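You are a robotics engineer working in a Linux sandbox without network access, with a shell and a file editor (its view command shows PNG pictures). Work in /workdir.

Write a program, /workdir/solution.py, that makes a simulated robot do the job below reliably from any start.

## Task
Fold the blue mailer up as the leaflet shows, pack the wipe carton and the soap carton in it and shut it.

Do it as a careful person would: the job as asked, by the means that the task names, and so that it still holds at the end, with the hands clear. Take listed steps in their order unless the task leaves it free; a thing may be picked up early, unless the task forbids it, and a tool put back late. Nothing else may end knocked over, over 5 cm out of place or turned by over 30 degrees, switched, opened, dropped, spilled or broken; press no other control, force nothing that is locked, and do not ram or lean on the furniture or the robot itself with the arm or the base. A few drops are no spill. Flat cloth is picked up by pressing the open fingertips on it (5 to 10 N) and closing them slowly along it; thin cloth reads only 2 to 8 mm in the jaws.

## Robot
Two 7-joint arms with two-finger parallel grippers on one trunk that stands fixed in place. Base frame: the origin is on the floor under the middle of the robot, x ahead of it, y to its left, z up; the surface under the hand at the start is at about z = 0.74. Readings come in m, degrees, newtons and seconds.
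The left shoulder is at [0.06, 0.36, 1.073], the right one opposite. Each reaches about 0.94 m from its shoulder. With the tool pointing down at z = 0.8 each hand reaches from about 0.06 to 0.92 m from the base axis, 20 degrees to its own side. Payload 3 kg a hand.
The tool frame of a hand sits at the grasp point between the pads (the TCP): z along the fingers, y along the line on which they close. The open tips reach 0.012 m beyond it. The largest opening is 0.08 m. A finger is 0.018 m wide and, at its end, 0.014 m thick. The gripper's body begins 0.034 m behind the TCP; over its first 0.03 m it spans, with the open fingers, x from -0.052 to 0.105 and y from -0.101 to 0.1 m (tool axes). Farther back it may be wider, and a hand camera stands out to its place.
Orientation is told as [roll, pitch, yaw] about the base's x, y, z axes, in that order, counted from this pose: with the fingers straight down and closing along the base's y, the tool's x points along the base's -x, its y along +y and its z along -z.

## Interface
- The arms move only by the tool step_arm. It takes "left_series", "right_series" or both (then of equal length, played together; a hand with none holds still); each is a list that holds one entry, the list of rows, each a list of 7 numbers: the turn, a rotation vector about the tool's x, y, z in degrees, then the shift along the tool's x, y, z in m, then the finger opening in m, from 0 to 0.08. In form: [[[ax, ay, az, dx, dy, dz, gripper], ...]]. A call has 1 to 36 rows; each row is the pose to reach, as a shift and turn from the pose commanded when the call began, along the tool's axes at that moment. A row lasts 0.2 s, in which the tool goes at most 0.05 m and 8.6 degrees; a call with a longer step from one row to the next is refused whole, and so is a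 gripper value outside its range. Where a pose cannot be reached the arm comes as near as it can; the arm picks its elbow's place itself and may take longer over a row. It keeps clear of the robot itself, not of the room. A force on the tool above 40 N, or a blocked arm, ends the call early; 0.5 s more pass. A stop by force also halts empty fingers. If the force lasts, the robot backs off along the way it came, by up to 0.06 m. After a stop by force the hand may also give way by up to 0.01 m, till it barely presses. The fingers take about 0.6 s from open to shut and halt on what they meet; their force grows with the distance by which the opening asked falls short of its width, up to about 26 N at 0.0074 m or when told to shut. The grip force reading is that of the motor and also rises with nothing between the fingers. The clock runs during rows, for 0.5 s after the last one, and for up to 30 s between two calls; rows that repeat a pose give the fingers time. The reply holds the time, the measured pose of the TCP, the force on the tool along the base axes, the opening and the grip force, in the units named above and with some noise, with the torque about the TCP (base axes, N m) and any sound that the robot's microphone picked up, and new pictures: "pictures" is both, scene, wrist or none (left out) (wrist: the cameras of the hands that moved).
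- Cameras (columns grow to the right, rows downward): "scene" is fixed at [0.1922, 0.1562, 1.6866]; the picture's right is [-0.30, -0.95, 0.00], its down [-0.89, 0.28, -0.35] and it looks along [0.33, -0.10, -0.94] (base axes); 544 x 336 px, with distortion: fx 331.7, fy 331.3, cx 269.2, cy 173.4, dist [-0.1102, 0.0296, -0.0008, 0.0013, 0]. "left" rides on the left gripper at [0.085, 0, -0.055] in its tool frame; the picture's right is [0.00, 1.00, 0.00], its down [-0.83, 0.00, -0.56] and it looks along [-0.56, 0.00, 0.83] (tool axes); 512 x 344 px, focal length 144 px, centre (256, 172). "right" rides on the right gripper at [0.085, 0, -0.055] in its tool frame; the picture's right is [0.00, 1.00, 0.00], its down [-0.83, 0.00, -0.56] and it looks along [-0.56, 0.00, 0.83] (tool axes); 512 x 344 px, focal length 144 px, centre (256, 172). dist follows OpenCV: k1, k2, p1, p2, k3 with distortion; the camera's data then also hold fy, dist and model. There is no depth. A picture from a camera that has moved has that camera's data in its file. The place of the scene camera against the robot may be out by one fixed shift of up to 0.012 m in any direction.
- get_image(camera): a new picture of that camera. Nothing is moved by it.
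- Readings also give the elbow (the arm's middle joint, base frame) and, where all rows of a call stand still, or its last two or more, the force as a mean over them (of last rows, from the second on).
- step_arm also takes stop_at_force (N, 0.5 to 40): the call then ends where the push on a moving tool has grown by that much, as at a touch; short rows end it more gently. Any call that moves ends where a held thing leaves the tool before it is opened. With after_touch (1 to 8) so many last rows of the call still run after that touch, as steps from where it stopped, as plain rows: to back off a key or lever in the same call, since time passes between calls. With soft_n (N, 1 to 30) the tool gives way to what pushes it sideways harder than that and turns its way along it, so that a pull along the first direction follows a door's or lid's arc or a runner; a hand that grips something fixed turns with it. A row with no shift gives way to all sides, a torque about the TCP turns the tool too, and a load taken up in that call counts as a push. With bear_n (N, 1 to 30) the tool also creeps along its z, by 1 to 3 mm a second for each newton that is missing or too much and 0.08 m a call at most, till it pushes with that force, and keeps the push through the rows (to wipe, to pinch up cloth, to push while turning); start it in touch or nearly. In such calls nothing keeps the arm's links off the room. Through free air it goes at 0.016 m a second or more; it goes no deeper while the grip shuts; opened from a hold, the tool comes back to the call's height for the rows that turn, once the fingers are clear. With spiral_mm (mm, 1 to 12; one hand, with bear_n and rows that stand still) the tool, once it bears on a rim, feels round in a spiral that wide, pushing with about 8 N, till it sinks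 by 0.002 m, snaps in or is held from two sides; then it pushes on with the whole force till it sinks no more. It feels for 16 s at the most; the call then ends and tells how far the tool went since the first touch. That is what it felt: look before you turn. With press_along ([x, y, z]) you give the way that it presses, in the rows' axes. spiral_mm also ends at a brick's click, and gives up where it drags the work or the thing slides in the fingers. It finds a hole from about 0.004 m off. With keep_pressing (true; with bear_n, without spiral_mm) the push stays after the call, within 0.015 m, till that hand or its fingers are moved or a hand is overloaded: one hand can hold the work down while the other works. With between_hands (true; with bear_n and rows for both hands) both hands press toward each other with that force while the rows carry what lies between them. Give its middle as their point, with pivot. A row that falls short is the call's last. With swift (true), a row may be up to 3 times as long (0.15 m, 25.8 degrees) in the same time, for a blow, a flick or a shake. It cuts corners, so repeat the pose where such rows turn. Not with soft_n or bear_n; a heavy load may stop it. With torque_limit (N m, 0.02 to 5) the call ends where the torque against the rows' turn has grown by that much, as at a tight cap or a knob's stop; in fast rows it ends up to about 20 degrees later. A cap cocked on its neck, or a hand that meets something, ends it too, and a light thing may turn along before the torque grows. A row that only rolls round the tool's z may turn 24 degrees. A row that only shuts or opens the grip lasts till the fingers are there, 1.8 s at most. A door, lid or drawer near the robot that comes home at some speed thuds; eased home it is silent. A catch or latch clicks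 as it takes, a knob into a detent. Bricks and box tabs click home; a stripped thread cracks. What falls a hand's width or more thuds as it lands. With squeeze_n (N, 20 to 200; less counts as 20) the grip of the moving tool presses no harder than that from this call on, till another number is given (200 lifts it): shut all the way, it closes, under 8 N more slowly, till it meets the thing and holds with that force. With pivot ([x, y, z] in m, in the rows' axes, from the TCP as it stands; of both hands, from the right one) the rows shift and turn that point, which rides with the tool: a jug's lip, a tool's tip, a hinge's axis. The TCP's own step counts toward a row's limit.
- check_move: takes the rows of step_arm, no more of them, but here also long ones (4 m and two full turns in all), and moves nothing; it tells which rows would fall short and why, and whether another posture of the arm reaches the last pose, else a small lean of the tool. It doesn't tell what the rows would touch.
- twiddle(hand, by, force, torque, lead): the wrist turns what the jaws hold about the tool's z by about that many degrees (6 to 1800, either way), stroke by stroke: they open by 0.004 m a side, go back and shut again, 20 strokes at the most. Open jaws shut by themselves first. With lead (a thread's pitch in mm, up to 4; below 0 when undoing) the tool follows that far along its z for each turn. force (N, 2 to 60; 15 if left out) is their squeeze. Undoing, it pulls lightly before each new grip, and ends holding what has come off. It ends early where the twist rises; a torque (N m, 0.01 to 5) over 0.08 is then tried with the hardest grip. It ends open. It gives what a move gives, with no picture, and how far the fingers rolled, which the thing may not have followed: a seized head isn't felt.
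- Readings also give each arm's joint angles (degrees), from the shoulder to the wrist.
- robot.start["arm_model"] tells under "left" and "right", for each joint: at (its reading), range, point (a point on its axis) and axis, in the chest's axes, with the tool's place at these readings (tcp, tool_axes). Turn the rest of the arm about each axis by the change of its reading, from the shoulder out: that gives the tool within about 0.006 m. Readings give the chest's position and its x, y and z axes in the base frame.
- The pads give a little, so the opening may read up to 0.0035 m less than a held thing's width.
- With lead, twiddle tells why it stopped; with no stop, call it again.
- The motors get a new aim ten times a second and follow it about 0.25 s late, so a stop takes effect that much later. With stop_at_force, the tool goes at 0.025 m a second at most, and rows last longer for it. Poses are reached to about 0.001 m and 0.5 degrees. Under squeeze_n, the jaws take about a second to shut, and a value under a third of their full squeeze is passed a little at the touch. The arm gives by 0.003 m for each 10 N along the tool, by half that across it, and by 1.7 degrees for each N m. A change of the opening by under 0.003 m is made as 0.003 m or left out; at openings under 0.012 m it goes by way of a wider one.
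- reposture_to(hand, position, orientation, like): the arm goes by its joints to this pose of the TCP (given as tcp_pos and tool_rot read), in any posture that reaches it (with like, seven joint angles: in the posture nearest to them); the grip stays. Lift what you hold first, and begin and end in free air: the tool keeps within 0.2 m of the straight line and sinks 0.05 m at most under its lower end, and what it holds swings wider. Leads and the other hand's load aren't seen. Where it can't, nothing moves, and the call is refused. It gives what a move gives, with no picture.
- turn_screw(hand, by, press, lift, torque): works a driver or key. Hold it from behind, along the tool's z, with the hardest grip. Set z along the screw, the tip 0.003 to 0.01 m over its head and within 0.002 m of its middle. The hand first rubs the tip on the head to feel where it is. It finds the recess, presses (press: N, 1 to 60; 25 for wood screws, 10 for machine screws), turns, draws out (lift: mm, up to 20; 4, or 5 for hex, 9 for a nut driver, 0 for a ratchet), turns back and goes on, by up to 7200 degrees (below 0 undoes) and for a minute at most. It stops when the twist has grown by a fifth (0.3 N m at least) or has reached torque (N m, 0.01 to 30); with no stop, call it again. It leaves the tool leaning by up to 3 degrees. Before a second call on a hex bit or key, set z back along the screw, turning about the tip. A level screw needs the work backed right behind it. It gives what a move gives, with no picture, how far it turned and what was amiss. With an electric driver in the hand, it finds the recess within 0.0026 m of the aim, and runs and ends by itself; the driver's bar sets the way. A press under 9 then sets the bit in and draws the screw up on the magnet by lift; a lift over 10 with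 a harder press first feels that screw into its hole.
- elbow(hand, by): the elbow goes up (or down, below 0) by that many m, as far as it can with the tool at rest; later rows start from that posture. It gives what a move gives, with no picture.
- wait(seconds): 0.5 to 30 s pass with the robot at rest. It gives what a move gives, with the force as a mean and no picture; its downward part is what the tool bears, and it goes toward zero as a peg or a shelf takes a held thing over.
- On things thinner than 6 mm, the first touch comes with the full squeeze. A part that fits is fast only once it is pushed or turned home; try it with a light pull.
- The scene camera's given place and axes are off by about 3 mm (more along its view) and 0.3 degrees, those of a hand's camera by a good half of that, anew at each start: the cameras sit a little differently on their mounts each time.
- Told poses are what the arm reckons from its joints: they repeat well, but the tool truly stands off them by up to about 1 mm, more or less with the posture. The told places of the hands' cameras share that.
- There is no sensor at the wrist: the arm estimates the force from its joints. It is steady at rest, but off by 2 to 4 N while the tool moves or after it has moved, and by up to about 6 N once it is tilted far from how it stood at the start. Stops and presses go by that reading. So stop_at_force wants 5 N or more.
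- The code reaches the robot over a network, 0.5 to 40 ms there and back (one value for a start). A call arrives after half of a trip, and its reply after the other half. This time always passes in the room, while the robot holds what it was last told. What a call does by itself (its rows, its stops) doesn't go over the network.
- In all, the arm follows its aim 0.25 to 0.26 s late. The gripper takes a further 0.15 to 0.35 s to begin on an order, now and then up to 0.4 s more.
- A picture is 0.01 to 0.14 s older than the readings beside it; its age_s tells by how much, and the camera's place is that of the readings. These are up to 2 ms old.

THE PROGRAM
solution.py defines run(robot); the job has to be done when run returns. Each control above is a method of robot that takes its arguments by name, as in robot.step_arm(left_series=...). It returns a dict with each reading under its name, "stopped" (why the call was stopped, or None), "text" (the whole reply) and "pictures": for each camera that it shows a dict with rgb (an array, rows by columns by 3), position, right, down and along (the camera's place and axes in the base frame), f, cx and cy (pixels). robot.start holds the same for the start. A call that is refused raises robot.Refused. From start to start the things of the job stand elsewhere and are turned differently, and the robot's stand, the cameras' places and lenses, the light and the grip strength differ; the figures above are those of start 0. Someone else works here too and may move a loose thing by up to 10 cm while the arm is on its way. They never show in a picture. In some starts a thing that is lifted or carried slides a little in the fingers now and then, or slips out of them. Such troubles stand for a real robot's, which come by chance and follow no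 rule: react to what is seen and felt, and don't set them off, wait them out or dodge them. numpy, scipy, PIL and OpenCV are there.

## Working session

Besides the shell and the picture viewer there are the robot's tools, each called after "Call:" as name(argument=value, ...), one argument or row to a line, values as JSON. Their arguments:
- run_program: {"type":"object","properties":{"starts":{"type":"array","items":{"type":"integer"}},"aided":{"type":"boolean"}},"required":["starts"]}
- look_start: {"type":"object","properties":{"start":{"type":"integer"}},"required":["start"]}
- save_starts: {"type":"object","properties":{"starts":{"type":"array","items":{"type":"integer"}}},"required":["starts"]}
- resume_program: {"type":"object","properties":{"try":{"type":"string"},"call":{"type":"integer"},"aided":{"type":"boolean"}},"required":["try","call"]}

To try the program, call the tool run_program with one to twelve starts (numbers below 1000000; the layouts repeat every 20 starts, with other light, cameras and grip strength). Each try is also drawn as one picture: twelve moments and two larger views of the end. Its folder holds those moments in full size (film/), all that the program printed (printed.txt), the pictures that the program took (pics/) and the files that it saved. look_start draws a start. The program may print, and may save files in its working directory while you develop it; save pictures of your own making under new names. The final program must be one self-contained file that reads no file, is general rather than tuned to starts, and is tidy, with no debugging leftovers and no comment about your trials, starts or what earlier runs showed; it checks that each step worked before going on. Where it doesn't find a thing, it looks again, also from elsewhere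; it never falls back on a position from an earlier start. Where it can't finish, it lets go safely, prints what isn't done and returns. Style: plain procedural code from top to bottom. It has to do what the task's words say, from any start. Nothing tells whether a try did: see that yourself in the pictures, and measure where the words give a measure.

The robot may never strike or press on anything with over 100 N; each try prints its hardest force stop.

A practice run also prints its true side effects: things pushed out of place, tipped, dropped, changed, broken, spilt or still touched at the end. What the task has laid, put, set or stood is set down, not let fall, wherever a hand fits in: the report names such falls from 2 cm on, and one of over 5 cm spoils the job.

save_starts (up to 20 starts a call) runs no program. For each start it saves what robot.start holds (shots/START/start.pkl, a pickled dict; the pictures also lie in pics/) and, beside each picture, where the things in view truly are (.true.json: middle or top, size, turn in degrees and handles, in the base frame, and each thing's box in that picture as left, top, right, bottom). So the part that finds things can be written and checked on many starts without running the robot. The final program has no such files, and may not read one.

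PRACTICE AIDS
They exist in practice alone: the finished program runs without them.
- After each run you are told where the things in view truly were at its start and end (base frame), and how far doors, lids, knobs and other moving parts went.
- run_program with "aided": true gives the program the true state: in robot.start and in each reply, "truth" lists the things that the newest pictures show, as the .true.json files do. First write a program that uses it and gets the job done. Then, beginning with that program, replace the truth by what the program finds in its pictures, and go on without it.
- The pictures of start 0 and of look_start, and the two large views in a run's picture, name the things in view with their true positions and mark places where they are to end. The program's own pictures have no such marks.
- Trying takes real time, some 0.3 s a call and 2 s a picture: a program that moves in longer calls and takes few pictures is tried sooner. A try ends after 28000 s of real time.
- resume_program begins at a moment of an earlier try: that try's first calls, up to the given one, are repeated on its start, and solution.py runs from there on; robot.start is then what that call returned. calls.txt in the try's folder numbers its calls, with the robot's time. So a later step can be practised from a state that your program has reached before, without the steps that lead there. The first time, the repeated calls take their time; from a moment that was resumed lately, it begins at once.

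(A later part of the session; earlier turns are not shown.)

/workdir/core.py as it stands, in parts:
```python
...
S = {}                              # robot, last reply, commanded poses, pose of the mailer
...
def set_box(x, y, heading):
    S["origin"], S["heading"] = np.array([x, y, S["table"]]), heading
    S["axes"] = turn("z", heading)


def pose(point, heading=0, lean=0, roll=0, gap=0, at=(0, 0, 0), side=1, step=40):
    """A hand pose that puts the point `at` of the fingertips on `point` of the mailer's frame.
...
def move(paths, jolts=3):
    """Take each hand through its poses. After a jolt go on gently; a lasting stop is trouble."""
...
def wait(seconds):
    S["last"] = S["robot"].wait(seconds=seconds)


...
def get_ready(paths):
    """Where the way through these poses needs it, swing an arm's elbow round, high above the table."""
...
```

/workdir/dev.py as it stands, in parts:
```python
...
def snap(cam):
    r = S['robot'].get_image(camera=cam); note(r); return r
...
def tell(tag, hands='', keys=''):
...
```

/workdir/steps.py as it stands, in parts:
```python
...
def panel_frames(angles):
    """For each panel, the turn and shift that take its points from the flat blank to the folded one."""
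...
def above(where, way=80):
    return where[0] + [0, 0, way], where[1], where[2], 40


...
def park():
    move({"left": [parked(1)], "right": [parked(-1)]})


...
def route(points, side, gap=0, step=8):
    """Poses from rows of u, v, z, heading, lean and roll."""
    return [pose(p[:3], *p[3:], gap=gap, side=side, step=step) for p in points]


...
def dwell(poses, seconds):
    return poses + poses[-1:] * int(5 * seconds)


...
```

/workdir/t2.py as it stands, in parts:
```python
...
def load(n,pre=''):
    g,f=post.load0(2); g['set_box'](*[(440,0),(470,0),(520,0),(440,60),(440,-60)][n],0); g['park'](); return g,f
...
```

```bash
cd /workdir && cat dev.py e1.py b.sh pr.sh; cat chk.py model.py sim.py
```

```text
# ---------------- development aids
import pickle
np.set_printoptions(precision=1, suppress=True, linewidth=200)
TR = {}; LOG = []
class Spy:
    def __init__(s, robot): s.r = robot; s.start = robot.start; s.Refused = robot.Refused
    def __getattr__(s, k): return getattr(s.r, k)
    def step_arm(s, **k):
        r = s.r.step_arm(**k)
        LOG.append(({k: v for k, v in r.items() if k != 'pictures'}, {h: S[h] for h in HANDS}))
        extra = [l for l in r['text'].splitlines() if not l.startswith(('t:', 'left_', 'right_', 'chest', 'left joints', 'right joints', 'pictures', 'stops so', 'truth'))]
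        if extra: print('!! t=%.0f' % r['t'], ' '.join(extra).replace('(the readings are from after the stop)','').replace('the force on the tool passed its limit','F').replace('; the commanded pose is now the measured one','')[:200])
        return r
class Abort(Exception): pass
def run(robot):
    robot.start.setdefault('arm_model', {'left': {'at': [9.05, 0.97, 6.12, 127.7, -0.14, 51.32, 15.28], 'range': [[-164.0, 164.0], [-99.0, 99.0], [-164.0, 164.0], [6.0, 174.0], [-164.0, 164.0], [-33.0, 179.0], [-209.0, 119.0]], 'point': [[0.06, 0.36, 0.0], [0.06, 0.36, 0.0], [0.0653, 0.3592, 0.316], [0.1449, 0.3376, 0.3146], [0.484, 0.2453, 0.1391], [0.484, 0.2453, 0.1391], [0.5689, 0.2222, 0.0321]], 'axis': [[0.0, 0.0, -1.0], [0.1573, 0.9875, 0.0], [-0.0168, 0.0027, -0.9999], [0.2616, 0.9652, -0.0018], [-0.7533, 0.2054, 0.6247], [0.2631, 0.9648, 0.0001], [-0.0003, 0.0, 1.0]], 'slides': [False, False, False, False, False, False, False], 'tcp': [0.5689, 0.2222, -0.0679], 'tool_axes': [[-1.0, -0.0005, -0.0003], [-0.0005, 1.0, 0.0], [0.0003, 0.0, -1.0]]}, 'right': {'at': [5.62, -0.67, 4.88, 119.41, 0.06, 61.19, 10.48], 'range': [[-164.0, 164.0], [-99.0, 99.0], [-164.0, 164.0], [6.0, 174.0], [-164.0, 164.0], [-33.0, 179.0], [-209.0, 119.0]], 'point': [[0.06, -0.36, 0.0], [0.06, -0.36, 0.0], [0.0563, -0.3604, 0.316], [0.1374, -0.3453, 0.3169], [0.5075, -0.2768, 0.2046], [0.5075, -0.2768, 0.2046], [0.5941, -0.2608, 0.0977]], 'axis': [[0.0, 0.0, 1.0], [-0.098, 0.9952, 0.0], [-0.0116, -0.0011, 0.9999], [-0.1823, 0.9832, -0.001], [0.8621, 0.1594, -0.481], [-0.1818, 0.9833, -0.0001], [0.001, 0.0001, -1.0]], 'slides': [False, False, False, False, False, False, False], 'tcp': [0.5943, -0.2608, -0.0023], 'tool_axes': [[-1.0, 0.0001, -0.001], [0.0, 1.0, 0.0001], [0.001, 0.0001, -1.0]]}})
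    begin(Spy(robot))
    try: trial()
    except (Abort, Trouble): tell('ABORT', 'lr')
    finally: pickle.dump(LOG, open('log.pkl', 'wb'))
def note(r):
    for t in r.get('truth', []):
        n = t['name']
        if 'now' in t: TR[''.join(w[0] for w in n.split()[2:])] = t['now']
        else: TR[n] = t
def snap(cam):
    r = S['robot'].get_image(camera=cam); note(r); return r
def true_box():
    note(S['last']); t = TR['blue mailer']; set_box(1000*t['centre'][0], 1000*t['centre'][1], t['yaw']+90)
def tell(tag, hands='', keys=''):
    r = S['last']; note(r); o = [str(tag)]
    for h in HANDS:
        if h[0] in hands:
            p, R = measured(h); A = S['axes'].T
            o += [h[0].upper(), np.round(A@(p+R[:,2]*12-S['origin']),1), 'e', np.round(A@(p-S[h][0]),1), 'F', np.round(A@r[h+'_ft_force']).astype(int), 'w%.1f'%(1000*r[h+'_width'])]
    for k in keys.split():
        if k == 'box':
            t = TR['blue mailer']; o += ['box', np.round(S['axes'].T@(1000*np.array(t['centre'])-S['origin'])).astype(int), '%.1f'%(t['yaw']+90-S['heading']), t['tilt']]
        else: o.append(f'{k}={TR.get(k)}')
    print(*o)

def trial():
    S['angles']=dict(back=89); set_box(436,-4,-0.6)
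    bend_tuck(); park()
    bend_wing(1); park()
    bend_wing(-1); park(); snap('right'); snap('left'); snap('scene')
    print([(h[0],round(r)) for h,r,c in S['rooms']])
#!/bin/sh
cd /workdir && cat core.py $(ls steps.py 2>/dev/null) dev.py e1.py > solution.py && python3 -m py_compile solution.py
#!/bin/bash
# print the part of the newest printed.txt that the tool's reply cut off
f=$(ls -d runs/*/ | tail -1)printed.txt; head -c -${1:-1950} $f
import sys, model as M
exec(open('core.py').read()+open('steps.py').read())
S['table']=0; set_box(0,0,0)
N={'front':'fw','back':'bw','lid':'l','tuck':'tf'}
for m,n in (('+','l'),('-','r')):
    for a,b in (('front ear','fe'),('back ear','be'),('outer','ow'),('top','wt'),('inner','iw'),('wing','lw')): N[a+m]=n+b
def check(plan,a,b,other=None,every=2,extra={}):
    S['dbg']=[]; sweep(plan,a,b)
    for st,A,(p,R,g,_) in S['dbg'][::every]+S['dbg'][-1:]:
        A={N[k]:v for k,v in {**extra,**A}.items()}; tip=p+12*R[:,2]
        o='' if other is None else M.handgap(tip,R,other[0]+12*other[1][:,2],other[1])
        n=N[plan['creases'][-1]]; Rp,t=M.frames(A)[n]; Q=(M.fingers(g,2)@R.T+tip-t)@Rp; m=(M.pdist(Q*[1,1,0],M.PAN[n][3])<=0); k=Q[m][Q[m,2].argmax()] if m.any() else np.zeros(3)
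        print('%.0f'%st,np.round(tip),np.round(k+[0,0,1.5]),*['%.0f %s/%s'%c for c in M.clear(tip,R,A,g,skip=(n,))],o,sep='; ')

def along(poses,n=3):
    S['left']=poses[0][:3]; out=[poses[0][:3]]
    for p in poses[1:]:
        d=max(np.linalg.norm(p[0]-S['left'][0]),1e-3)
        out+=rows_through('left',[(*p[:3],d/n)],S['left']); S['left']=p[:3]
    return out
def follow(poses,A,name=None,n=3,other=None,top=3):
    A=dict(A)
    for p,R,g in along(poses,n):
        tip=p+12*R[:,2]; W=M.fingers(g,2)@R.T+tip
        while name:
            Rp,t=M.frames(A)[name]; Q=(W-t)@Rp; d=M.pdist(Q*[1,1,0],M.PAN[name][3]); m=(d<=0)&(Q[:,2]>-1.5)&(Q[:,2]<25)
            if not m.any() or A.get(name,0)>175: break
            A[name]=A.get(name,0)+1
        o='' if other is None else M.handgap(tip,R,other[0]+12*other[1][:,2],other[1])
        print(A.get(name),np.round(tip),*['%.0f %s/%s'%c for c in M.clear(tip,R,A,g,skip=(name,),top=top)],o,sep='; ')
import numpy as np, cv2
from scipy.spatial.transform import Rotation as Rot
np.set_printoptions(precision=1, suppress=True, linewidth=200)
R0=np.diag([-1.,1,-1])
def rect(u0,u1,v0,v1): return [(u0,v0),(u1,v0),(u1,v1),(u0,v1)]
PAN={'base':(None,(0,0),(1,0),rect(-64,64,-103,103)),
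 'fw':('base',(-64,0),(-1,0),rect(-126,-64,-100,100)),
 'bw':('base',(64,0),(1,0),rect(64,127,-100,100)),
 'l':('bw',(127,0),(1,0),rect(127,251.5,-92,92)),
 'tf':('l',(251.5,0),(1,0),[(251.5,-88),(295,-88),(309,-74),(309,74),(295,88),(251.5,88)])}
EAR=[(67,100),(67,157),(70,160),(109,160),(122.5,135),(124.5,100)]
for s,n in ((1,'l'),(-1,'r')):
    m=lambda P,k=1:[(k*u,s*v) for u,v in P]
    PAN[n+'fe']=('fw',(0,s*100),(0,s),m(EAR,-1)); PAN[n+'be']=('bw',(0,s*100),(0,s),m(EAR))
    PAN[n+'ow']=('base',(0,s*103),(0,s),m(rect(-65,65,103,166.3)))
    PAN[n+'wt']=(n+'ow',(0,s*166.3),(0,s),m(rect(-61,61,166.3,173.1)))
    PAN[n+'iw']=(n+'wt',(0,s*173.1),(0,s),m([(-61,173.1),(61,173.1),(58,235),(-58,235)]))
    PAN[n+'lw']=('l',(0,s*92),(0,s),m([(129,92),(139,116),(158,134),(182,148),(226,148),(246,92)]))
def frames(A):
    F={}
    for n,(par,P,e,poly) in PAN.items():
        if par is None: F[n]=(np.eye(3),np.array([0,0,1.5])); continue
        R=Rot.from_rotvec(np.cross([*e,0],[0,0,1.])*np.radians(A.get(n,0))).as_matrix(); P=np.array([*P,0.])
        Rp,tp=F[par]; F[n]=(Rp@R,tp+Rp@(P-R@P))
    return F
def pt(A,n,u,v,z=0):
    R,t=frames(A)[n]; return R@np.array([u,v,z])+t
def loft(secs,step=4):
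    """secs: (h,x0,x1,y0,y1) -> surface points (x,y,-h) relative to the fingertip"""
    out=[]
    for a,b in zip(secs,secs[1:]):
        a=np.array(a,float);b=np.array(b,float)
        for t in np.linspace(0,1,int(max(2,abs(b-a).max()/step+1))):
            h,x0,x1,y0,y1=a+(b-a)*t
            X=np.linspace(x0,x1,int(abs(x1-x0)/step+2));Y=np.linspace(y0,y1,int(abs(y1-y0)/step+2))
            if h==secs[0][0]: out+=[(x,y,-h) for x in X for y in Y]
            else: out+=[(x,y,-h) for x in X for y in (y0,y1)]+[(x,y,-h) for x in (x0,x1) for y in Y]
    return np.array(out)
def fingers(g,step=2):
    f=loft([(0,-8.8,8.8,g/2,g/2+14),(35,-10.5,10.5,g/2,g/2+26),(46,-10.5,10.5,g/2,g/2+26)],step); return np.vstack([f,f*[1,-1,1]])
PARTS={'body':loft([(46,-16,16,-101,101),(70,-22,22,-103,103),(112,-28,28,-100,100)],5),
 'block':loft([(53,-52,-20,-15,15),(93,-52,-20,-15,15)],5),
 'cam':np.vstack([loft([(57,84,90,-22,22),(68,68,97,-22,22),(81,70,106,-22,22),(95,80,90,-22,22)],5),loft([(82,70,85,-12,12),(100,28,45,-12,12),(112,28,45,-12,12)],5)]),
 'wrist':np.array([(50*np.cos(a),50*np.sin(a),-h) for h in range(112,260,6) for a in np.linspace(0,6.283,50)])}
def pdist(Q,poly):
    P=np.array(poly,float); E=np.roll(P,-1,0)-P; D=Q[:,None,:2]-P
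    t=np.clip((D*E).sum(2)/(E*E).sum(1),0,1); d=np.linalg.norm(D-t[...,None]*E,axis=2).min(1)
    c=E[:,0]*D[...,1]-E[:,1]*D[...,0]; ins=(c>=0).all(1)|(c<=0).all(1)
    z=np.abs(Q[:,2])-1.5
    return np.where(ins,np.where(z<1.1,-d,z),np.hypot(d,np.maximum(z,0)))
def bR(r=0,p=0,y=0): return Rot.from_euler('zxy',[y,r,p],degrees=True).as_matrix()@R0
def hR(y=0,lean=0,roll=0):
    """heading y; lean>0 = top toward the camera side; roll about tool x"""
    return Rot.from_euler('ZYX',[y,-lean,roll],degrees=True).as_matrix()@R0
def clear(tip,R,A,g=None,skip=(),top=3):
    F=frames(A); o=[]; parts=dict(PARTS)
    if g is not None: parts['fing']=fingers(g,3)
    for k,P in parts.items():
        W=P@R.T+tip
        if k!='fing': o.append((W[:,2].min(),k,'table'))
        for n,(Rp,t) in F.items():
            if k=='fing' and n in skip: continue
            Q=(W-t)@Rp; poly=np.array(PAN[n][3]); m=(np.abs(Q[:,2])<30)&(Q[:,:2]>poly.min(0)-30).all(1)&(Q[:,:2]<poly.max(0)+30).all(1)
            if m.any(): o.append((pdist(Q[m],poly).min(),k,n))
    o.sort(); return [(round(float(d),1),a,b) for d,a,b in o[:top]]
def handgap(t1,R1,t2,R2):
    from scipy.spatial import cKDTree
    P=np.vstack([*PARTS.values(),fingers(0,5)]); return round(float(cKDTree(P@R1.T+t1).query(P@R2.T+t2)[0].min()))
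"""Offline stand-in robot: min-norm IK, used to check postures and clearances on all layouts."""
import numpy as np, pickle, kin, model as M
from scipy.spatial.transform import Rotation as Rot
from scipy.spatial import cKDTree
LAY=pickle.load(open('/workdir/layouts.pkl','rb')); DOWN=np.diag([-1.,1,-1])
RANGE=np.array(kin.AM['left']['range'])
def solve(h,q,pt,Rt,it=3):
    for _ in range(it):
        p,R,P,A=kin.fk(h,q); J=kin.jac(P,A,p)
        e=np.r_[pt-p,Rot.from_matrix(Rt@R.T).as_rotvec()]; W=np.ones(7)
        for _ in range(2):
            d=np.degrees(W*(J.T@np.linalg.solve((J*W)@J.T+1e-5*np.eye(6),e))); d*=min(1,15/max(abs(d).max(),1e-9))
            bad=(q+d<RANGE[:,0])|(q+d>RANGE[:,1])
            if not bad.any(): break
            W[bad]=0
        q=np.clip(q+d,*RANGE.T)
        if abs(d).max()<0.3: break
    p,R=kin.fk(h,q)[:2]
    return q,max(1000*np.linalg.norm(pt-p),np.degrees(Rot.from_matrix(Rt@R.T).magnitude()))
def links(h,q):
    """spheres (centre mm, radius) on the forearm and wrist"""
    p,R,P,A=kin.fk(h,q); P=P*1000; w=P[4]; z=R[:,2]
    f=A[4]*np.sign(A[4]@(w-P[3])); o=1000*p-z*((1000*p-w)@z); x=(o-w)/np.linalg.norm(o-w); y=np.cross(z,x)*(1 if h=="left" else -1)
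    s=[(w+y*k,49) for k in (-15,15,50,82)]+[(o+z*k,45) for k in (-42,-10,25,60,90)]+[((o+w)/2,46)]
    s+=[(w-f*k+y*(88-0.2*k),38) for k in (45,90,135)]+[(w-f*k,57) for k in (190,230,270,320)]+[(P[3],75),(P[2],65),((P[2]+P[1])/2,65)]
    return np.array([c for c,_ in s]),np.array([r for _,r in s],float)
PLATE=-1
HAND=np.vstack([M.PARTS[k][::4] for k in ('body','block','cam')])
class Fake:
    class Refused(Exception): pass
    def __init__(s,n):
        st=pickle.load(open(f'/workdir/shots/{n}/start.pkl','rb')); s.start=st; s.T=LAY[n]; s.tag=''; s.A={}; s.trace=[]
        s.q={h:np.array(st[h+'_joint angles']) for h in ('left','right')}; s.c={h:kin.fk(h,s.q[h])[:2] for h in s.q}; s.g={h:.08 for h in s.q}; s.t=0
    def reply(s):
        r={'stopped':None,'text':'','t':s.t,'chest position':[0,0,1.073],'chest axes':np.eye(3).tolist()}
        for h in s.q:
            r[h+'_tcp_pos']=s.c[h][0]; r[h+'_tool_rot']=Rot.from_matrix(s.c[h][1]@DOWN).as_euler('xyz',degrees=True); r[h+'_joint angles']=s.q[h]; r[h+'_width']=s.g[h]; r[h+'_ft_force']=np.zeros(3)
        return r
    def step_arm(s,**k):
        rows={h:k[h+'_series'][0] for h in s.q if h+'_series' in k}; c0=dict(s.c)
        for i in range(len(next(iter(rows.values())))):
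            err=0
            for h in rows:
                r=rows[h][i]; s.c[h]=(c0[h][0]+c0[h][1]@r[3:6],c0[h][1]@Rot.from_rotvec(r[:3],degrees=True).as_matrix()); s.g[h]=r[6]
                if i==0 or r!=rows[h][i-1]: s.q[h],e=solve(h,s.q[h],*s.c[h]); err=max(err,e)
            s.t+=.2
            if not s.trace or max(abs(s.q[h]-s.trace[-1][1][h]).max() for h in s.q)>1.5 or s.trace[-1][0]!=s.tag: s.trace.append((s.tag,dict(s.q),dict(s.g),s.A,err))
        s.t+=.5
        return s.reply()
    def reposture_to(s,hand,position,orientation,like=None):
        s.c[hand]=(np.array(position),Rot.from_euler('xyz',orientation,degrees=True).as_matrix()@DOWN)
        s.q[hand],e=solve(hand,np.array(like,float),*s.c[hand],40)
        if e>2: print('reposture fails',s.tag,hand,np.round(like))
        return s.reply()
    def wait(s,seconds): s.t+=seconds; return s.reply()
    def get_image(s,camera): return {}
    def report(s,origin,axes):
        out={}
        tuck=max((origin+axes@[309,v,0])[0] for v in (-80,80))
        for tag,q,g,A,err in s.trace:
            o=out.setdefault(tag,{})
            def low(k,v): o[k]=min(o.get(k,999),v)
            low('reach',-err); B={}
            for h in q:
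                low('q6'+h[0],q[h][5]); low('lim',np.minimum(q[h]-RANGE[:,0],RANGE[:,1]-q[h]).min())
                c,r=links(h,q[h]); p,R=kin.fk(h,q[h])[:2]; tip=1000*p+12*R[:,2]; H=HAND@R.T+tip; B[h]=(c,r,H)
                cb=(c-origin)@axes
                for AA in (A if isinstance(A,list) else [A]):
                  for n,(Rp,t) in M.frames(AA).items():
                    if n in('l','tf','llw','rlw','liw','riw'): low('card',(M.pdist((cb-t)@Rp,M.PAN[n][3])-r).min())
                low('table',(c[:,2]-r).min()-740)
                al=np.vstack([c,H]); ra=np.r_[r,np.zeros(len(H))]
                d=np.maximum((tuck+10-al[:,0])*.9+(al[:,2]-740)*.43,al[:,2]-1005); low('leaf',(d-ra).min())
                if 'yellow t-shirt' in s.T: low('shirt',(np.linalg.norm(al-[*(1000*np.array(s.T['yellow t-shirt']['centre'][:2])),740],axis=1)-ra-110).min())
                HF=np.vstack([H,M.fingers(1000*g[h],6)@R.T+tip])
                for k in('wipe','soap'):
                    t=s.T[k+' carton']; Q=abs((HF-1000*np.array(t['centre']))@Rot.from_euler('z',t['yaw'],degrees=True).as_matrix())-500*np.array(t['size'])
                    low(k,(np.linalg.norm(np.maximum(Q,0),axis=1)+np.minimum(Q.max(1),0)).min())
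            (c1,r1,H1),(c2,r2,H2)=B.values()
            a1,a2=np.vstack([c1,H1[::3]]),np.vstack([c2,H2[::3]]); z=np.zeros(len(H1[::3]))
            low('arms',(np.linalg.norm(a1[:,None]-a2,axis=2)-np.r_[r1,z][:,None]-np.r_[r2,z]).min())
        return out
def survey(script,layouts=range(20),pre=''):
    res={}
    for n in layouts:
        g={}; exec(open('/workdir/core.py').read()+open('/workdir/steps.py').read()+pre,g); f=Fake(n)
        g['tell']=lambda *a,**k:None
        def stage(tag,A): f.tag,f.A=tag,A
        g['stage']=stage; g['begin'](f); g['S']['keys']=''
        for h in f.q: g['S'][h]=(1000*f.c[h][0],f.c[h][1],80)
        b=f.T['blue mailer']
        def reset(): g['S']['table']=740; g['set_box'](1000*b['centre'][0],1000*b['centre'][1],b['yaw']+90)
        g['reset']=reset; reset(); g['T']=f.T
        exec(script,g); reset()
        for tag,o in f.report(g['S']['origin'],g['S']['axes']).items():
            for k,v in o.items(): res.setdefault(tag,{}).setdefault(k,[]).append((v,n))
    for tag,o in res.items(): print('%-6s'%tag,' '.join('%s %d(%d)'%(k,*min(v)) for k,v in o.items() if min(v)[0]<(-1 if k=='reach' else 60)))
    print('time',round(f.t))
```

```bash
cd /workdir && tail -8 runs/046_start2/calls.txt | cut -c1-200; ls runs/046_start2 runs/046_start2/pics runs/046_start2/film; cat runs/046_start2/printed.txt | tail -30; cat t2.py post.py sv.py lg.py ortho.py mont.py
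```

```text
211 543.2 s step_arm
212 544.3 s step_arm
213 545.8 s step_arm
214 550.4 s step_arm
215 552.9 s step_arm
216 552.9 s get_image
217 552.9 s get_image
218 552.9 s get_image
runs/046_start2:
calls.txt
film
film.png
log.pkl
pics
printed.txt
solution.py

runs/046_start2/film:
00_362s.png
01_382s.png
02_404s.png
03_404s.png
04_425s.png
05_449s.png
06_474s.png
07_502s.png
08_529s.png
09_529s.png
10_553s.png
11_553s.png

runs/046_start2/pics:
270_right.json
270_right.png
271_left.json
271_left.png
272_scene.json
272_scene.png
pinch L [ 67.6  64.2 227.9] e [-0.4  0.2  0.4] F [-1  6 -1] w2.7 R [-64.5 -35.5  64. ] e [2.2 1.4 7.4] F [ 1  0 23] w79.4 l=-0.5 tf=0.3 box [0 0 2] -0.4 0
turned L [ 29.   64.3 193.6] e [-0.   0.3  0.6] F [-2  5  2] w2.7 R [-64.5 -35.4  64. ] e [2.2 1.5 7.4] F [ 1  0 22] w79.6 l=0.1 tf=84.5 box [0 0 1] -0.4 0
free l=1.4 tf=43.3
70 L [ 29.8  65.  219.2] e [-0.3  1.   0. ] F [1 5 2] w0.0 l=4.2 tf=57.5 box [0 0 2] -0.4 0
110 L [ 18.   64.8 191.1] e [-0.2 -0.3  2.2] F [-2  4  7] w0.0 l=8.7 tf=105.4 box [0 0 1] -0.4 0
140 L [ 29.7  68.1 166.6] e [-1.  -0.2  1.1] F [-1  2  3] w0.0 l=3.0 tf=144.0 box [0 0 1] -0.4 0
157 L [ 40.6  69.6 155. ] e [-1.   0.2  0.8] F [-3  2  2] w0.0 l=-1.2 tf=155.3 box [0 0 1] -0.4 0
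free l=-1.4 tf=91.5 llw=0.0 box [0 0 2] -0.4 0
30 L [ 58.5 135.2 116.1] e [0.7 0.6 0.5] F [ 1  6 -1] w0.0 l=5.8 llw=13.2 box [0 1 3] -0.4 1
80 L [ 30.  105.8 115.9] e [ 0.4  0.9 -0.1] F [-1  8 -2] w0.0 l=1.4 llw=76.8 box [0 1 3] -0.4 1
120 L [ 15.3  75.3 116.8] e [0.1 0.6 0.5] F [-1  9 -2] w0.0 l=2.2 llw=125.9 box [0 0 2] -0.4 1
155 L [ 32.3  56.2 116.2] e [-0.2  0.3  0.1] F [-4  8  0] w0.0 l=-0.9 llw=154.6 box [0 0 1] -0.4 0
free l=-0.7 tf=91.5 llw=89.9 box [0 0 1] -0.4 0
30 R [  58.2 -134.9  115.8] e [ 0.4 -0.4  0.2] F [ 4 -2  1] w0.0 l=2.3 rlw=21.3 box [0 1 2] -0.4 1
80 R [  30.5 -105.2  115.9] e [ 0.7 -0.3 -0.2] F [ 3 -1  1] w0.0 l=0.5 rlw=77.0 box [0 1 3] -0.4 1
120 R [ 15.5 -75.2 117.1] e [ 0.2 -0.6  0.7] F [ 3 -3  1] w0.0 l=2.3 rlw=126.0 box [0 1 3] -0.4 2
155 R [ 32.7 -56.4 116.3] e [-0.  -0.5  0.3] F [ 0 -2  3] w0.0 l=-1.6 rlw=152.9 box [0 1 2] -0.4 0
free l=-0.7 tf=91.4 rlw=88.6 box [0 1 2] -0.4 0
[('l', 33), ('r', 23), ('l', 33), ('r', 22), ('r', 31), ('l', 23)]
import post
pre='\n'
post.load0=post.load
def load(n,pre=''):
    g,f=post.load0(2); g['set_box'](*[(440,0),(470,0),(520,0),(440,60),(440,-60)][n],0); g['park'](); return g,f
post.load=load
T=lambda e:post.test(e,dict(back=89),range(5))
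if __name__=='__main__':
  T("[gripping('tuck',dict(back=89,tuck=f),(288,58),225,0,side) for f in (0,45,90)]+sweep(TUCK,25,160,side)[::3]")
  T("[bearing(-side,-35)]");T("[bearing(-side,35)]")
  T("route([(90,140,116,-110,70,0),(20,100,116,-90,70,0),(35,55,116,-90,70,0)],side)")
"""best achievable room of a path on each layout"""
import sim,numpy as np,kin
def load(n,pre=''):
    g={}; exec((open('core.py').read()+open('steps.py').read()+pre).replace("rooms.append(min(","rooms.append(MIN("),g); f=sim.Fake(n)
    g['why']=[]
    def MIN(*a): g['why'].append((min(a),'L46oesda'[int(np.argmin(a))])); return min(a)
    g['MIN']=MIN; g['begin'](f)
    for h in f.q: g['S'][h]=(1000*f.c[h][0],f.c[h][1],80)
    b=f.T['blue mailer']; g['set_box'](1000*b['centre'][0],1000*b['centre'][1],b['yaw']+90)
    g['park'](); return g,f
def test(expr,A={},lay=(1,4,2,14,3,13,8,17,0,12),sides=(1,-1),show=False,pre=''):
  print(expr[:70])
  for side in sides:
    o=[]
    for n in lay:
        g,f=load(n,pre); h='left' if side>0 else 'right'; g['side']=side; P=eval(expr,g); g['S']['angles']=A
        g['get_ready']({h:P}); g['why'].clear(); g['rehearse'](h,f.q[h],P,np.zeros((0,3)))
        o.append('%d:%d%s'%(n,*min(g['why'])))
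        if show: q0=f.q[h]; g['move']({h:P}); print(n,np.round(q0),np.round(f.q[h]))
    print('  ',side,*o)
import sim,sys
script='''
elbows_out()
stage('park',{}); park()
stage('A',{}); fold_front_wall(); reset()
stage('A>',{}); park()
stage('B1',{}); raise_back_wall(); reset()
stage('B1>',dict(bw=44)); park()
stage('B2',dict(bw=44)); crease_back_wall(); reset()
stage('B2>',dict(bw=77)); park()
stage('CL',[dict(bw=77),dict(bw=89)]); fold_ears(1,(0,190,-90,8,75))
stage('CL>',dict(bw=77)); park()
stage('CR',[dict(bw=77),dict(bw=89)]); fold_ears(-1,(0,170,-90,8,75))
'''
sim.survey(script,eval(sys.argv[1]))
import pickle,sys,glob
d=sorted(glob.glob('runs/%s*'%sys.argv[1]))[-1]; L=pickle.load(open(d+'/log.pkl','rb')); o=[]
for r,c in L:
    for t in r.get('truth',[]):
        if 'now' in t and ''.join(w[0] for w in t['name'].split()[2:])==sys.argv[2]: o.append('%.0f:%.1f'%(r['t'],t['now']))
print(*o)
import json,numpy as np,cv2
def proj(c,P):
    d=P-np.array(c['position']); z=d@np.array(c['along']); x=d@np.array(c['right'])/z; y=d@np.array(c['down'])/z
    if 'dist' in c:
        k1,k2,p1,p2,k3=c['dist']; r=x*x+y*y; s=1+k1*r+k2*r*r+k3*r**3
        x,y=x*s+2*p1*x*y+p2*(r+2*x*x),y*s+p1*(r+2*y*y)+2*p2*x*y
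    return np.stack([c['f']*x+c['cx'],c.get('fy',c['f'])*y+c['cy']],-1),z
def ortho(f,ctr,a,xr,yr,res,z=.7428):
    c=json.load(open(f.replace('.png','.json'))); im=cv2.imread(f)
    X,Y=np.meshgrid(np.arange(xr[1],xr[0],-res),np.arange(yr[1],yr[0],-res),indexing='ij')
    P=np.stack([ctr[0]+np.cos(a)*X-np.sin(a)*Y,ctr[1]+np.sin(a)*X+np.cos(a)*Y,X*0+z],-1)
    uv,d=proj(c,P); uv[d<0]=-1; uv=(uv-.5).astype(np.float32)
    o=cv2.remap(im,uv[...,0],uv[...,1],cv2.INTER_CUBIC)
    o=cv2.convertScaleAbs(o,alpha=1.4); g=o.copy()
    for x in np.arange(np.ceil(xr[0]*100),xr[1]*100):
        r=int(round((xr[1]-x/100)/res)); cv2.line(g,(0,r),(o.shape[1],r),(255,255,255),1); cv2.putText(o,'%d'%(x*10),(0,r-2),0,.4,(0,255,255))
    for y in np.arange(np.ceil(yr[0]*100),yr[1]*100):
        r=int(round((yr[1]-y/100)/res)); cv2.line(g,(r,0),(r,o.shape[0]),(255,255,255),1); cv2.putText(o,'%d'%abs(y*10),(r+1,10),0,.4,(0,255,255))
    return cv2.addWeighted(o,.8,g,.2,0)
if __name__=='__main__':
    P='runs/003_start2/pics/%03d_right.png'; c=(.413,.049); a=np.radians(.7)
    A=ortho(P%18,c,a,(.16,.32),(-.16,.02),.00025)
    B=ortho(P%21,c,a,(.04,.20),(-.25,-.07),.00025)
    C=ortho(P%25,c,a,(-.15,.01),(-.16,.02),.00025)
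    D=ortho(P%23,c,a,(-.14,.02),(-.25,-.07),.00025)
    s=lambda i:i[:640,:720]
    cv2.imwrite('v/a.png',np.vstack([np.hstack([s(A),s(B)]),np.hstack([s(C),s(D)])]))
import sys
from PIL import Image
def mont(files,out,cols=3,scale=1.0,flip=True):
    ims=[Image.open(f).convert('RGB') for f in files]
    ims=[i.rotate(180) if flip and ('left' in f or 'right' in f) else i for i,f in zip(ims,files)]
    ims=[i.resize((int(i.width*scale),int(i.height*scale)),Image.LANCZOS) for i in ims]
    w=max(i.width for i in ims);h=max(i.height for i in ims)
    W=Image.new('RGB',(w*cols,h*((len(ims)+cols-1)//cols)))
    for k,i in enumerate(ims): W.paste(i,(w*(k%cols),h*(k//cols)))
    W.save(out)
if __name__=='__main__': mont(sys.argv[4:],sys.argv[1],int(sys.argv[2]),float(sys.argv[3]))
```

View /workdir/runs/046_start2/film.png

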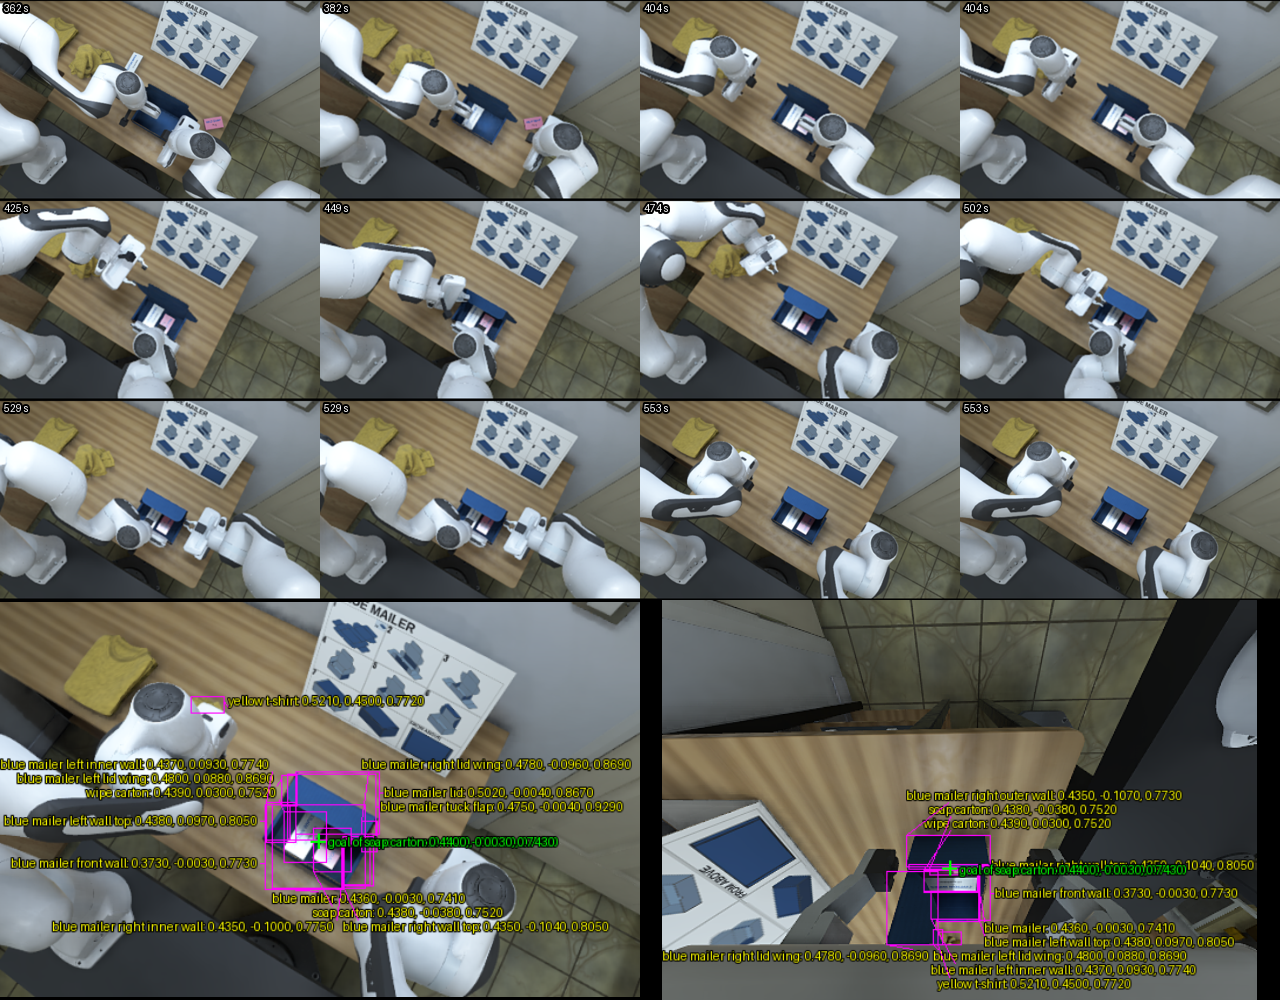

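```bash
cd /workdir && python3 mont.py v/a.png 3 1.0 runs/046_start2/pics/27*.png; python3 - <<'E'
import pickle
L=pickle.load(open('runs/046_start2/log.pkl','rb'))
for t in L[-1][0].get('truth',[]): print(t)
E
```

```text
{'name': 'blue mailer', 'centre': [0.436, -0.003, 0.741], 'size': [0.206, 0.128, 0.003], 'yaw': -91.0, 'tilt': 0, 'foot_top_z': [0.74, 0.743]}
{'name': 'wipe carton', 'centre': [0.439, 0.03, 0.752], 'size': [0.115, 0.054, 0.018], 'yaw': -1.0, 'tilt': 0, 'foot_top_z': [0.743, 0.761]}
{'name': 'blue mailer inside', 'top': [0.44, -0.003, 0.743], 'size': [0.162, 0.101], 'yaw': -91.0}
{'name': 'soap carton', 'centre': [0.438, -0.038, 0.752], 'size': [0.085, 0.052, 0.018], 'yaw': 179.0, 'tilt': 0, 'foot_top_z': [0.743, 0.761]}
{'name': 'blue mailer left lid wing', 'centre': [0.48, 0.088, 0.869], 'handles': [[0.457, 0.088, 0.883]], 'moves': 'turns', 'axis': [0.02, 0.0, 1.0], 'pivot': [0.503, 0.088, 0.865], 'now': 89.8, 'shut_open': [90.0, 0.0]}
{'name': 'blue mailer right lid wing', 'centre': [0.478, -0.096, 0.869], 'handles': [[0.455, -0.097, 0.883]], 'moves': 'turns', 'axis': [-0.02, 0.0, -1.0], 'pivot': [0.501, -0.096, 0.865], 'now': 88.6, 'shut_open': [90.0, 0.0]}
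{'name': 'blue mailer left wall top', 'centre': [0.438, 0.097, 0.805], 'moves': 'turns', 'axis': [1.0, -0.01, 0.0], 'pivot': [0.438, 0.1, 0.804], 'now': 89.8, 'shut_open': [90.0, 0.0]}
{'name': 'blue mailer right wall top', 'centre': [0.435, -0.104, 0.805], 'moves': 'turns', 'axis': [-1.0, 0.01, 0.0], 'pivot': [0.435, -0.107, 0.804], 'now': 80.0, 'shut_open': [90.0, 0.0]}
{'name': 'blue mailer left outer wall', 'centre': [0.438, 0.1, 0.773], 'moves': 'turns', 'axis': [1.0, -0.01, 0.0], 'pivot': [0.438, 0.1, 0.741], 'now': 89.6, 'shut_open': [90.0, 0.0]}
{'name': 'blue mailer right outer wall', 'centre': [0.435, -0.107, 0.773], 'moves': 'turns', 'axis': [-1.0, 0.01, 0.0], 'pivot': [0.435, -0.107, 0.741], 'now': 89.6, 'shut_open': [90.0, 0.0]}
{'name': 'blue mailer left front ear', 'centre': [0.402, 0.097, 0.772], 'handles': [[0.426, 0.097, 0.768]], 'moves': 'turns', 'axis': [0.0, 0.0, -1.0], 'pivot': [0.374, 0.097, 0.774], 'now': 89.6, 'shut_open': [90.0, 0.0]}
{'name': 'blue mailer right inner wall', 'centre': [0.435, -0.1, 0.775], 'handles': [[0.435, -0.099, 0.751]], 'moves': 'turns', 'axis': [-1.0, 0.01, 0.0], 'pivot': [0.435, -0.1, 0.806], 'now': 99.3, 'shut_open': [90.0, 0.0]}
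{'name': 'blue mailer left inner wall', 'centre': [0.437, 0.093, 0.774], 'handles': [[0.437, 0.092, 0.75]], 'moves': 'turns', 'axis': [1.0, -0.01, 0.0], 'pivot': [0.438, 0.094, 0.805], 'now': 89.5, 'shut_open': [90.0, 0.0]}
{'name': 'blue mailer tuck flap', 'centre': [0.475, -0.004, 0.929], 'handles': [[0.455, -0.004, 0.929]], 'moves': 'turns', 'axis': [-0.01, -1.0, 0.0], 'pivot': [0.503, -0.004, 0.929], 'now': 91.4, 'shut_open': [90.0, 0.0]}
{'name': 'yellow t-shirt', 'centre': [0.521, 0.45, 0.772], 'corners': [[0.42, 0.5, 0.744], [0.568, 0.332, 0.748], [0.62, 0.405, 0.742], [0.45, 0.549, 0.744]], 'top_z': 0.851, 'own_corners': [[0.442, 0.445, 0.741], [0.514, 0.454, 0.741], [0.57, 0.351, 0.741], [0.466, 0.526, 0.741]], 'lies_open': 0.2, 'neck': [0.605, 0.427, 0.745]}
{'name': 'blue mailer lid', 'centre': [0.502, -0.004, 0.867], 'moves': 'turns', 'axis': [-0.01, -1.0, 0.0], 'pivot': [0.501, -0.004, 0.804], 'now': -0.7, 'shut_open': [90.0, 0.0]}
```

View /workdir/v/a.png

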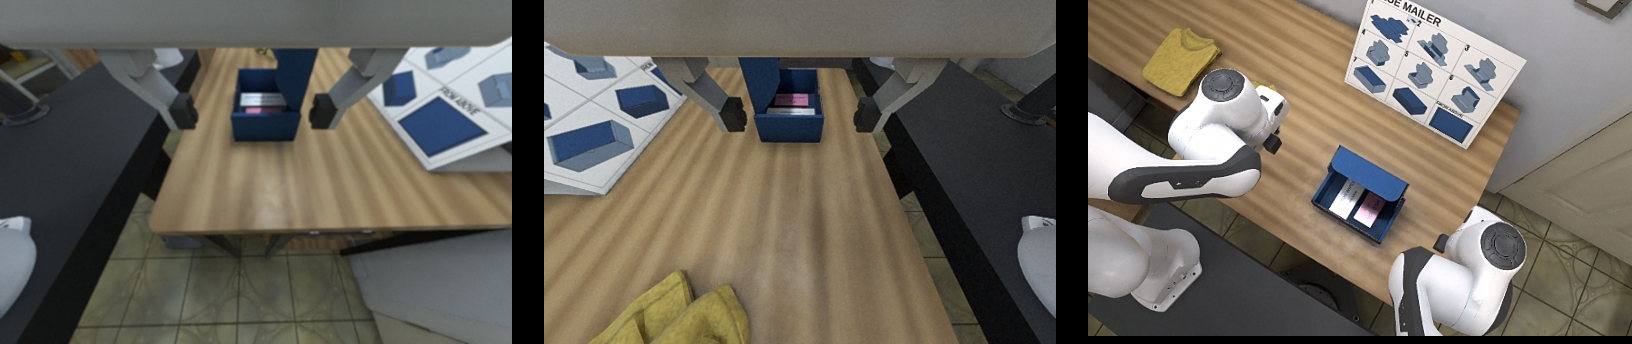

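```bash
cd /workdir && cat >> steps.py <<'E'


def on_lid(*keys, step=8):
    """Poses with the far finger on the lid's back, from rows of the lid's angle, the way from its end, roll and gap."""
    poses = []
    for first, last in zip(keys, keys[1:] or keys):
        for angle, way, roll, gap in np.linspace(first, last, int(np.abs(np.subtract(first, last)).max() / 4) + 2)[1:]:
            axes, shift = panel_frames(dict(back=89.5, lid=angle))["lid"]
            poses.append(pose(axes @ [251.5 - way, 10, -1.5] + shift, -90, 0, roll, gap, (0, gap / 2, 0), 1, step))
    return poses


def shut_lid():
    way_in = route([(10, 150, 230, -90, 0, 0), (34, 10, 230, -90, 0, 0)], 1, 80, 40) + route([(34, 10, 152, -90, 0, 0)], 1, 80, 15)
    keys = [(0, 46, 0, 80), (15, 47, 12, 80), (30, 45, 20, 80), (56, 40, 10, 80), (56, 40, 10, 42), (70, 40, 24, 42), (70, 40, 24, 70), (78, 35, 0, 70), (90, 25, 0, 70)]
    get_ready({"left": way_in + on_lid(*keys)[::3]})
    move({"left": way_in})
    move({"left": on_lid(keys[0], step=2)})
    tell("on", "l", "l tf llw rlw box")
    for a, b in zip(keys, keys[1:]):
        move({"left": on_lid(a, b)})
        tell(b, "l", "l tf llw rlw box")
    move({"left": dwell(on_lid((94, 25, 0, 70), step=1), 5)})
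    tell("pressed", "l", "l tf llw rlw box")
    move({"left": [above(S["left"], 100)]})
    tell("free", "l", "l tf llw rlw box")
E
cat > e1.py <<'E'

def trial():
    S['angles']=dict(back=89); set_box(436,-3,-1)
    shut_lid(); park(); wait(10); snap('left'); tell('end','','l tf fw bw box')
    print([(h[0],round(r)) for h,r,c in S['rooms']])
E
./b.sh
```

```text
(no output)
```

Call:
resume_program(
  try="046_start2",
  call=215,
  aided=true,
)

```text
start 2: the program ran to its end; ended at 591 s after 15 calls; force stops 0; side effects: none; picture: runs/047_start2/film.png
truly, at the start (base frame, m): blue mailer middle [0.413, 0.049, 0.741], turned -89.0 degrees; wipe carton middle [0.625, 0.256, 0.749], turned 5.0 degrees; blue mailer inside top [0.417, 0.049, 0.743], turned -89.0 degrees; soap carton middle [0.554, -0.228, 0.749], turned -51.0 degrees; blue mailer left lid wing middle [0.603, 0.166, 0.741], turned to 0.0 degrees (shut 90.0, open 0.0); blue mailer left back ear middle [0.506, 0.178, 0.741], turned to 0.0 degrees (shut 90.0, open 0.0); blue mailer left wall top middle [0.411, 0.219, 0.741], turned to 0.0 degrees (shut 90.0, open 0.0); blue mailer left inner wall middle [0.411, 0.253, 0.741], turned to 0.0 degrees (shut 90.0, open 0.0); blue mailer left outer wall middle [0.412, 0.184, 0.741], turned to 0.0 degrees (shut 90.0, open 0.0); blue mailer lid middle [0.603, 0.051, 0.741], turned to 0.0 degrees (shut 90.0, open 0.0); blue mailer back wall middle [0.509, 0.05, 0.741], turned to -0.0 degrees (shut 90.0, open 0.0); yellow t-shirt middle [0.521, 0.45, 0.772], its own corners (two of the hem, then the upper outer ends) [[0.442, 0.445, 0.741], [0.514, 0.454, 0.741], [0.57, 0.351, 0.741], [0.466, 0.526, 0.741]], the middle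 of its top edge [0.605, 0.427, 0.745], 20% lying open; blue mailer tuck flap middle [0.693, 0.052, 0.741], turned to -0.0 degrees (shut 90.0, open 0.0); blue mailer left front ear middle [0.318, 0.177, 0.741], turned to -0.0 degrees (shut 90.0, open 0.0); mailer leaflet middle [0.835, 0.014, 0.873], turned -92.0 degrees; blue mailer right lid wing middle [0.605, -0.065, 0.741], turned to 0.0 degrees (shut 90.0, open 0.0)
truly, at the end (base frame, m): blue mailer right wall top middle [0.406, -0.104, 0.805], turned to 79.8 degrees (shut 90.0, open 0.0); blue mailer left wall top middle [0.406, 0.097, 0.805], turned to 89.8 degrees (shut 90.0, open 0.0); blue mailer right outer wall middle [0.406, -0.107, 0.773], turned to 89.6 degrees (shut 90.0, open 0.0); blue mailer left outer wall middle [0.406, 0.1, 0.773], turned to 89.6 degrees (shut 90.0, open 0.0); blue mailer right inner wall middle [0.406, -0.1, 0.775], turned to 99.4 degrees (shut 90.0, open 0.0); blue mailer right lid wing middle [0.406, -0.096, 0.779], turned to 89.1 degrees (shut 90.0, open 0.0); blue mailer left inner wall middle [0.406, 0.093, 0.774], turned to 89.6 degrees (shut 90.0, open 0.0); yellow t-shirt middle [0.521, 0.45, 0.772], its own corners (two of the hem, then the upper outer ends) [[0.442, 0.445, 0.741], [0.514, 0.454, 0.741], [0.57, 0.351, 0.741], [0.466, 0.526, 0.741]], the middle of its top edge [0.605, 0.427, 0.745], 20% lying open; blue mailer lid middle [0.406, -0.003, 0.802], turned to 90.8 degrees (shut 90.0, open 0.0); blue mailer back wall middle [0.469, -0.004, 0.773], turned to 91.2 degrees (shut 90.0, open 0.0); blue mailer front wall middle [0.342, -0.003, 0.773], turned to 89.2 degrees (shut 90.0, open 0.0)
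truly, parts that move: blue mailer left lid wing turns from 90 (shut) to 0 (open) degrees: 0 at the start, 0 to 153.4 on the way, 89.1 at the end; blue mailer left back ear turns from 90 (shut) to 0 (open) degrees: 0 at the start, 0 to 0 on the way, 0 at the end; blue mailer left wall top turns from 90 (shut) to 0 (open) degrees: 0 at the start, 0 to 89.9 on the way, 89.8 at the end; blue mailer left inner wall turns from 90 (shut) to 0 (open) degrees: 0 at the start, 0 to 89.6 on the way, 89.6 at the end; blue mailer left outer wall turns from 90 (shut) to 0 (open) degrees: 0 at the start, 0 to 89.6 on the way, 89.6 at the end; blue mailer lid turns from 90 (shut) to 0 (open) degrees: 0 at the start, -3.6 to 90.9 on the way, 90.8 at the end; blue mailer back wall turns from 90 (shut) to 0 (open) degrees: -0 at the start, -0 to 91.2 on the way, 91.2 at the end; blue mailer tuck flap turns from 90 (shut) to 0 (open) degrees: -0 at the start, -0 to 155.6 on the way, 90.7 at the end
on L [ 27.7  10.8 144.1] e [0.9 0.9 1.1] F [1 3 5] w79.4 l=-0.3 tf=91.2 llw=88.4 rlw=89.0 box [ 0 -1  1] 0.0 0
(15, 47, 12, 80) L [  8.1  10.4 134.3] e [0.5 0.4 2.7] F [ 3 -1  7] w80.0 l=11.3 tf=91.2 llw=88.4 rlw=89.0 box [ 0 -1  1] 0.0 0
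(30, 45, 20, 80) L [-11.   10.4 124.3] e [-0.2  0.4  3.5] F [3 0 7] w80.0 l=22.2 tf=91.2 llw=88.4 rlw=89.0 box [-6 -1  1] 1.0 0
(56, 40, 10, 80) L [-43.7  10.2 107.3] e [-0.1  0.2  0.6] F [1 1 3] w79.6 l=48.5 tf=91.0 llw=88.4 rlw=89.0 box [-11  -1   1] 1.0 0
(56, 40, 10, 42) L [-25.9  10.8 110.3] e [-1.   0.8  0.3] F [-3  0  2] w41.0 l=44.1 tf=137.1 llw=88.4 rlw=88.9 box [-21  -1   1] 0.0 0
(70, 40, 24, 42) L [-33.6  10.6  88.6] e [-0.4  0.6  1.7] F [-2  1  6] w41.4 l=60.8 tf=138.0 llw=88.4 rlw=88.9 box [-19  -1   1] 0.0 0
(70, 40, 24, 70) L [-46.4  11.2  82.1] e [-0.4  1.2  0.8] F [1 1 4] w70.1 l=61.8 tf=106.0 llw=88.4 rlw=88.9 box [-18  -1   1] 0.0 0
(78, 35, 0, 70) L [-58.   10.6  85.6] e [-0.5  0.6  0.3] F [0 2 3] w69.9 l=72.1 tf=102.1 llw=88.6 rlw=88.9 box [-22  -1   1] 0.0 0
(90, 25, 0, 70) L [-69.7  10.7  68.5] e [0.2 0.7 1.6] F [2 0 4] w69.9 l=86.8 tf=93.9 llw=88.9 rlw=89.0 box [-30  -2   1] 1.0 0
pressed L [-69.7  10.5  63.4] e [-0.   0.5  3.5] F [-2  2 12] w69.5 l=90.9 tf=90.7 llw=89.1 rlw=89.1 box [-30  -2   1] 1.0 0
free L [-70.8  11.3 159.2] e [-1.   1.3 -0.7] F [1 0 0] w69.7 l=90.8 tf=90.7 llw=89.1 rlw=89.1 box [-30  -1   1] 1.0 0
end l=90.8 tf=90.7 fw=89.2 bw=91.2 box [-30  -1   1] 1.0 0
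[('l', 33)]
```

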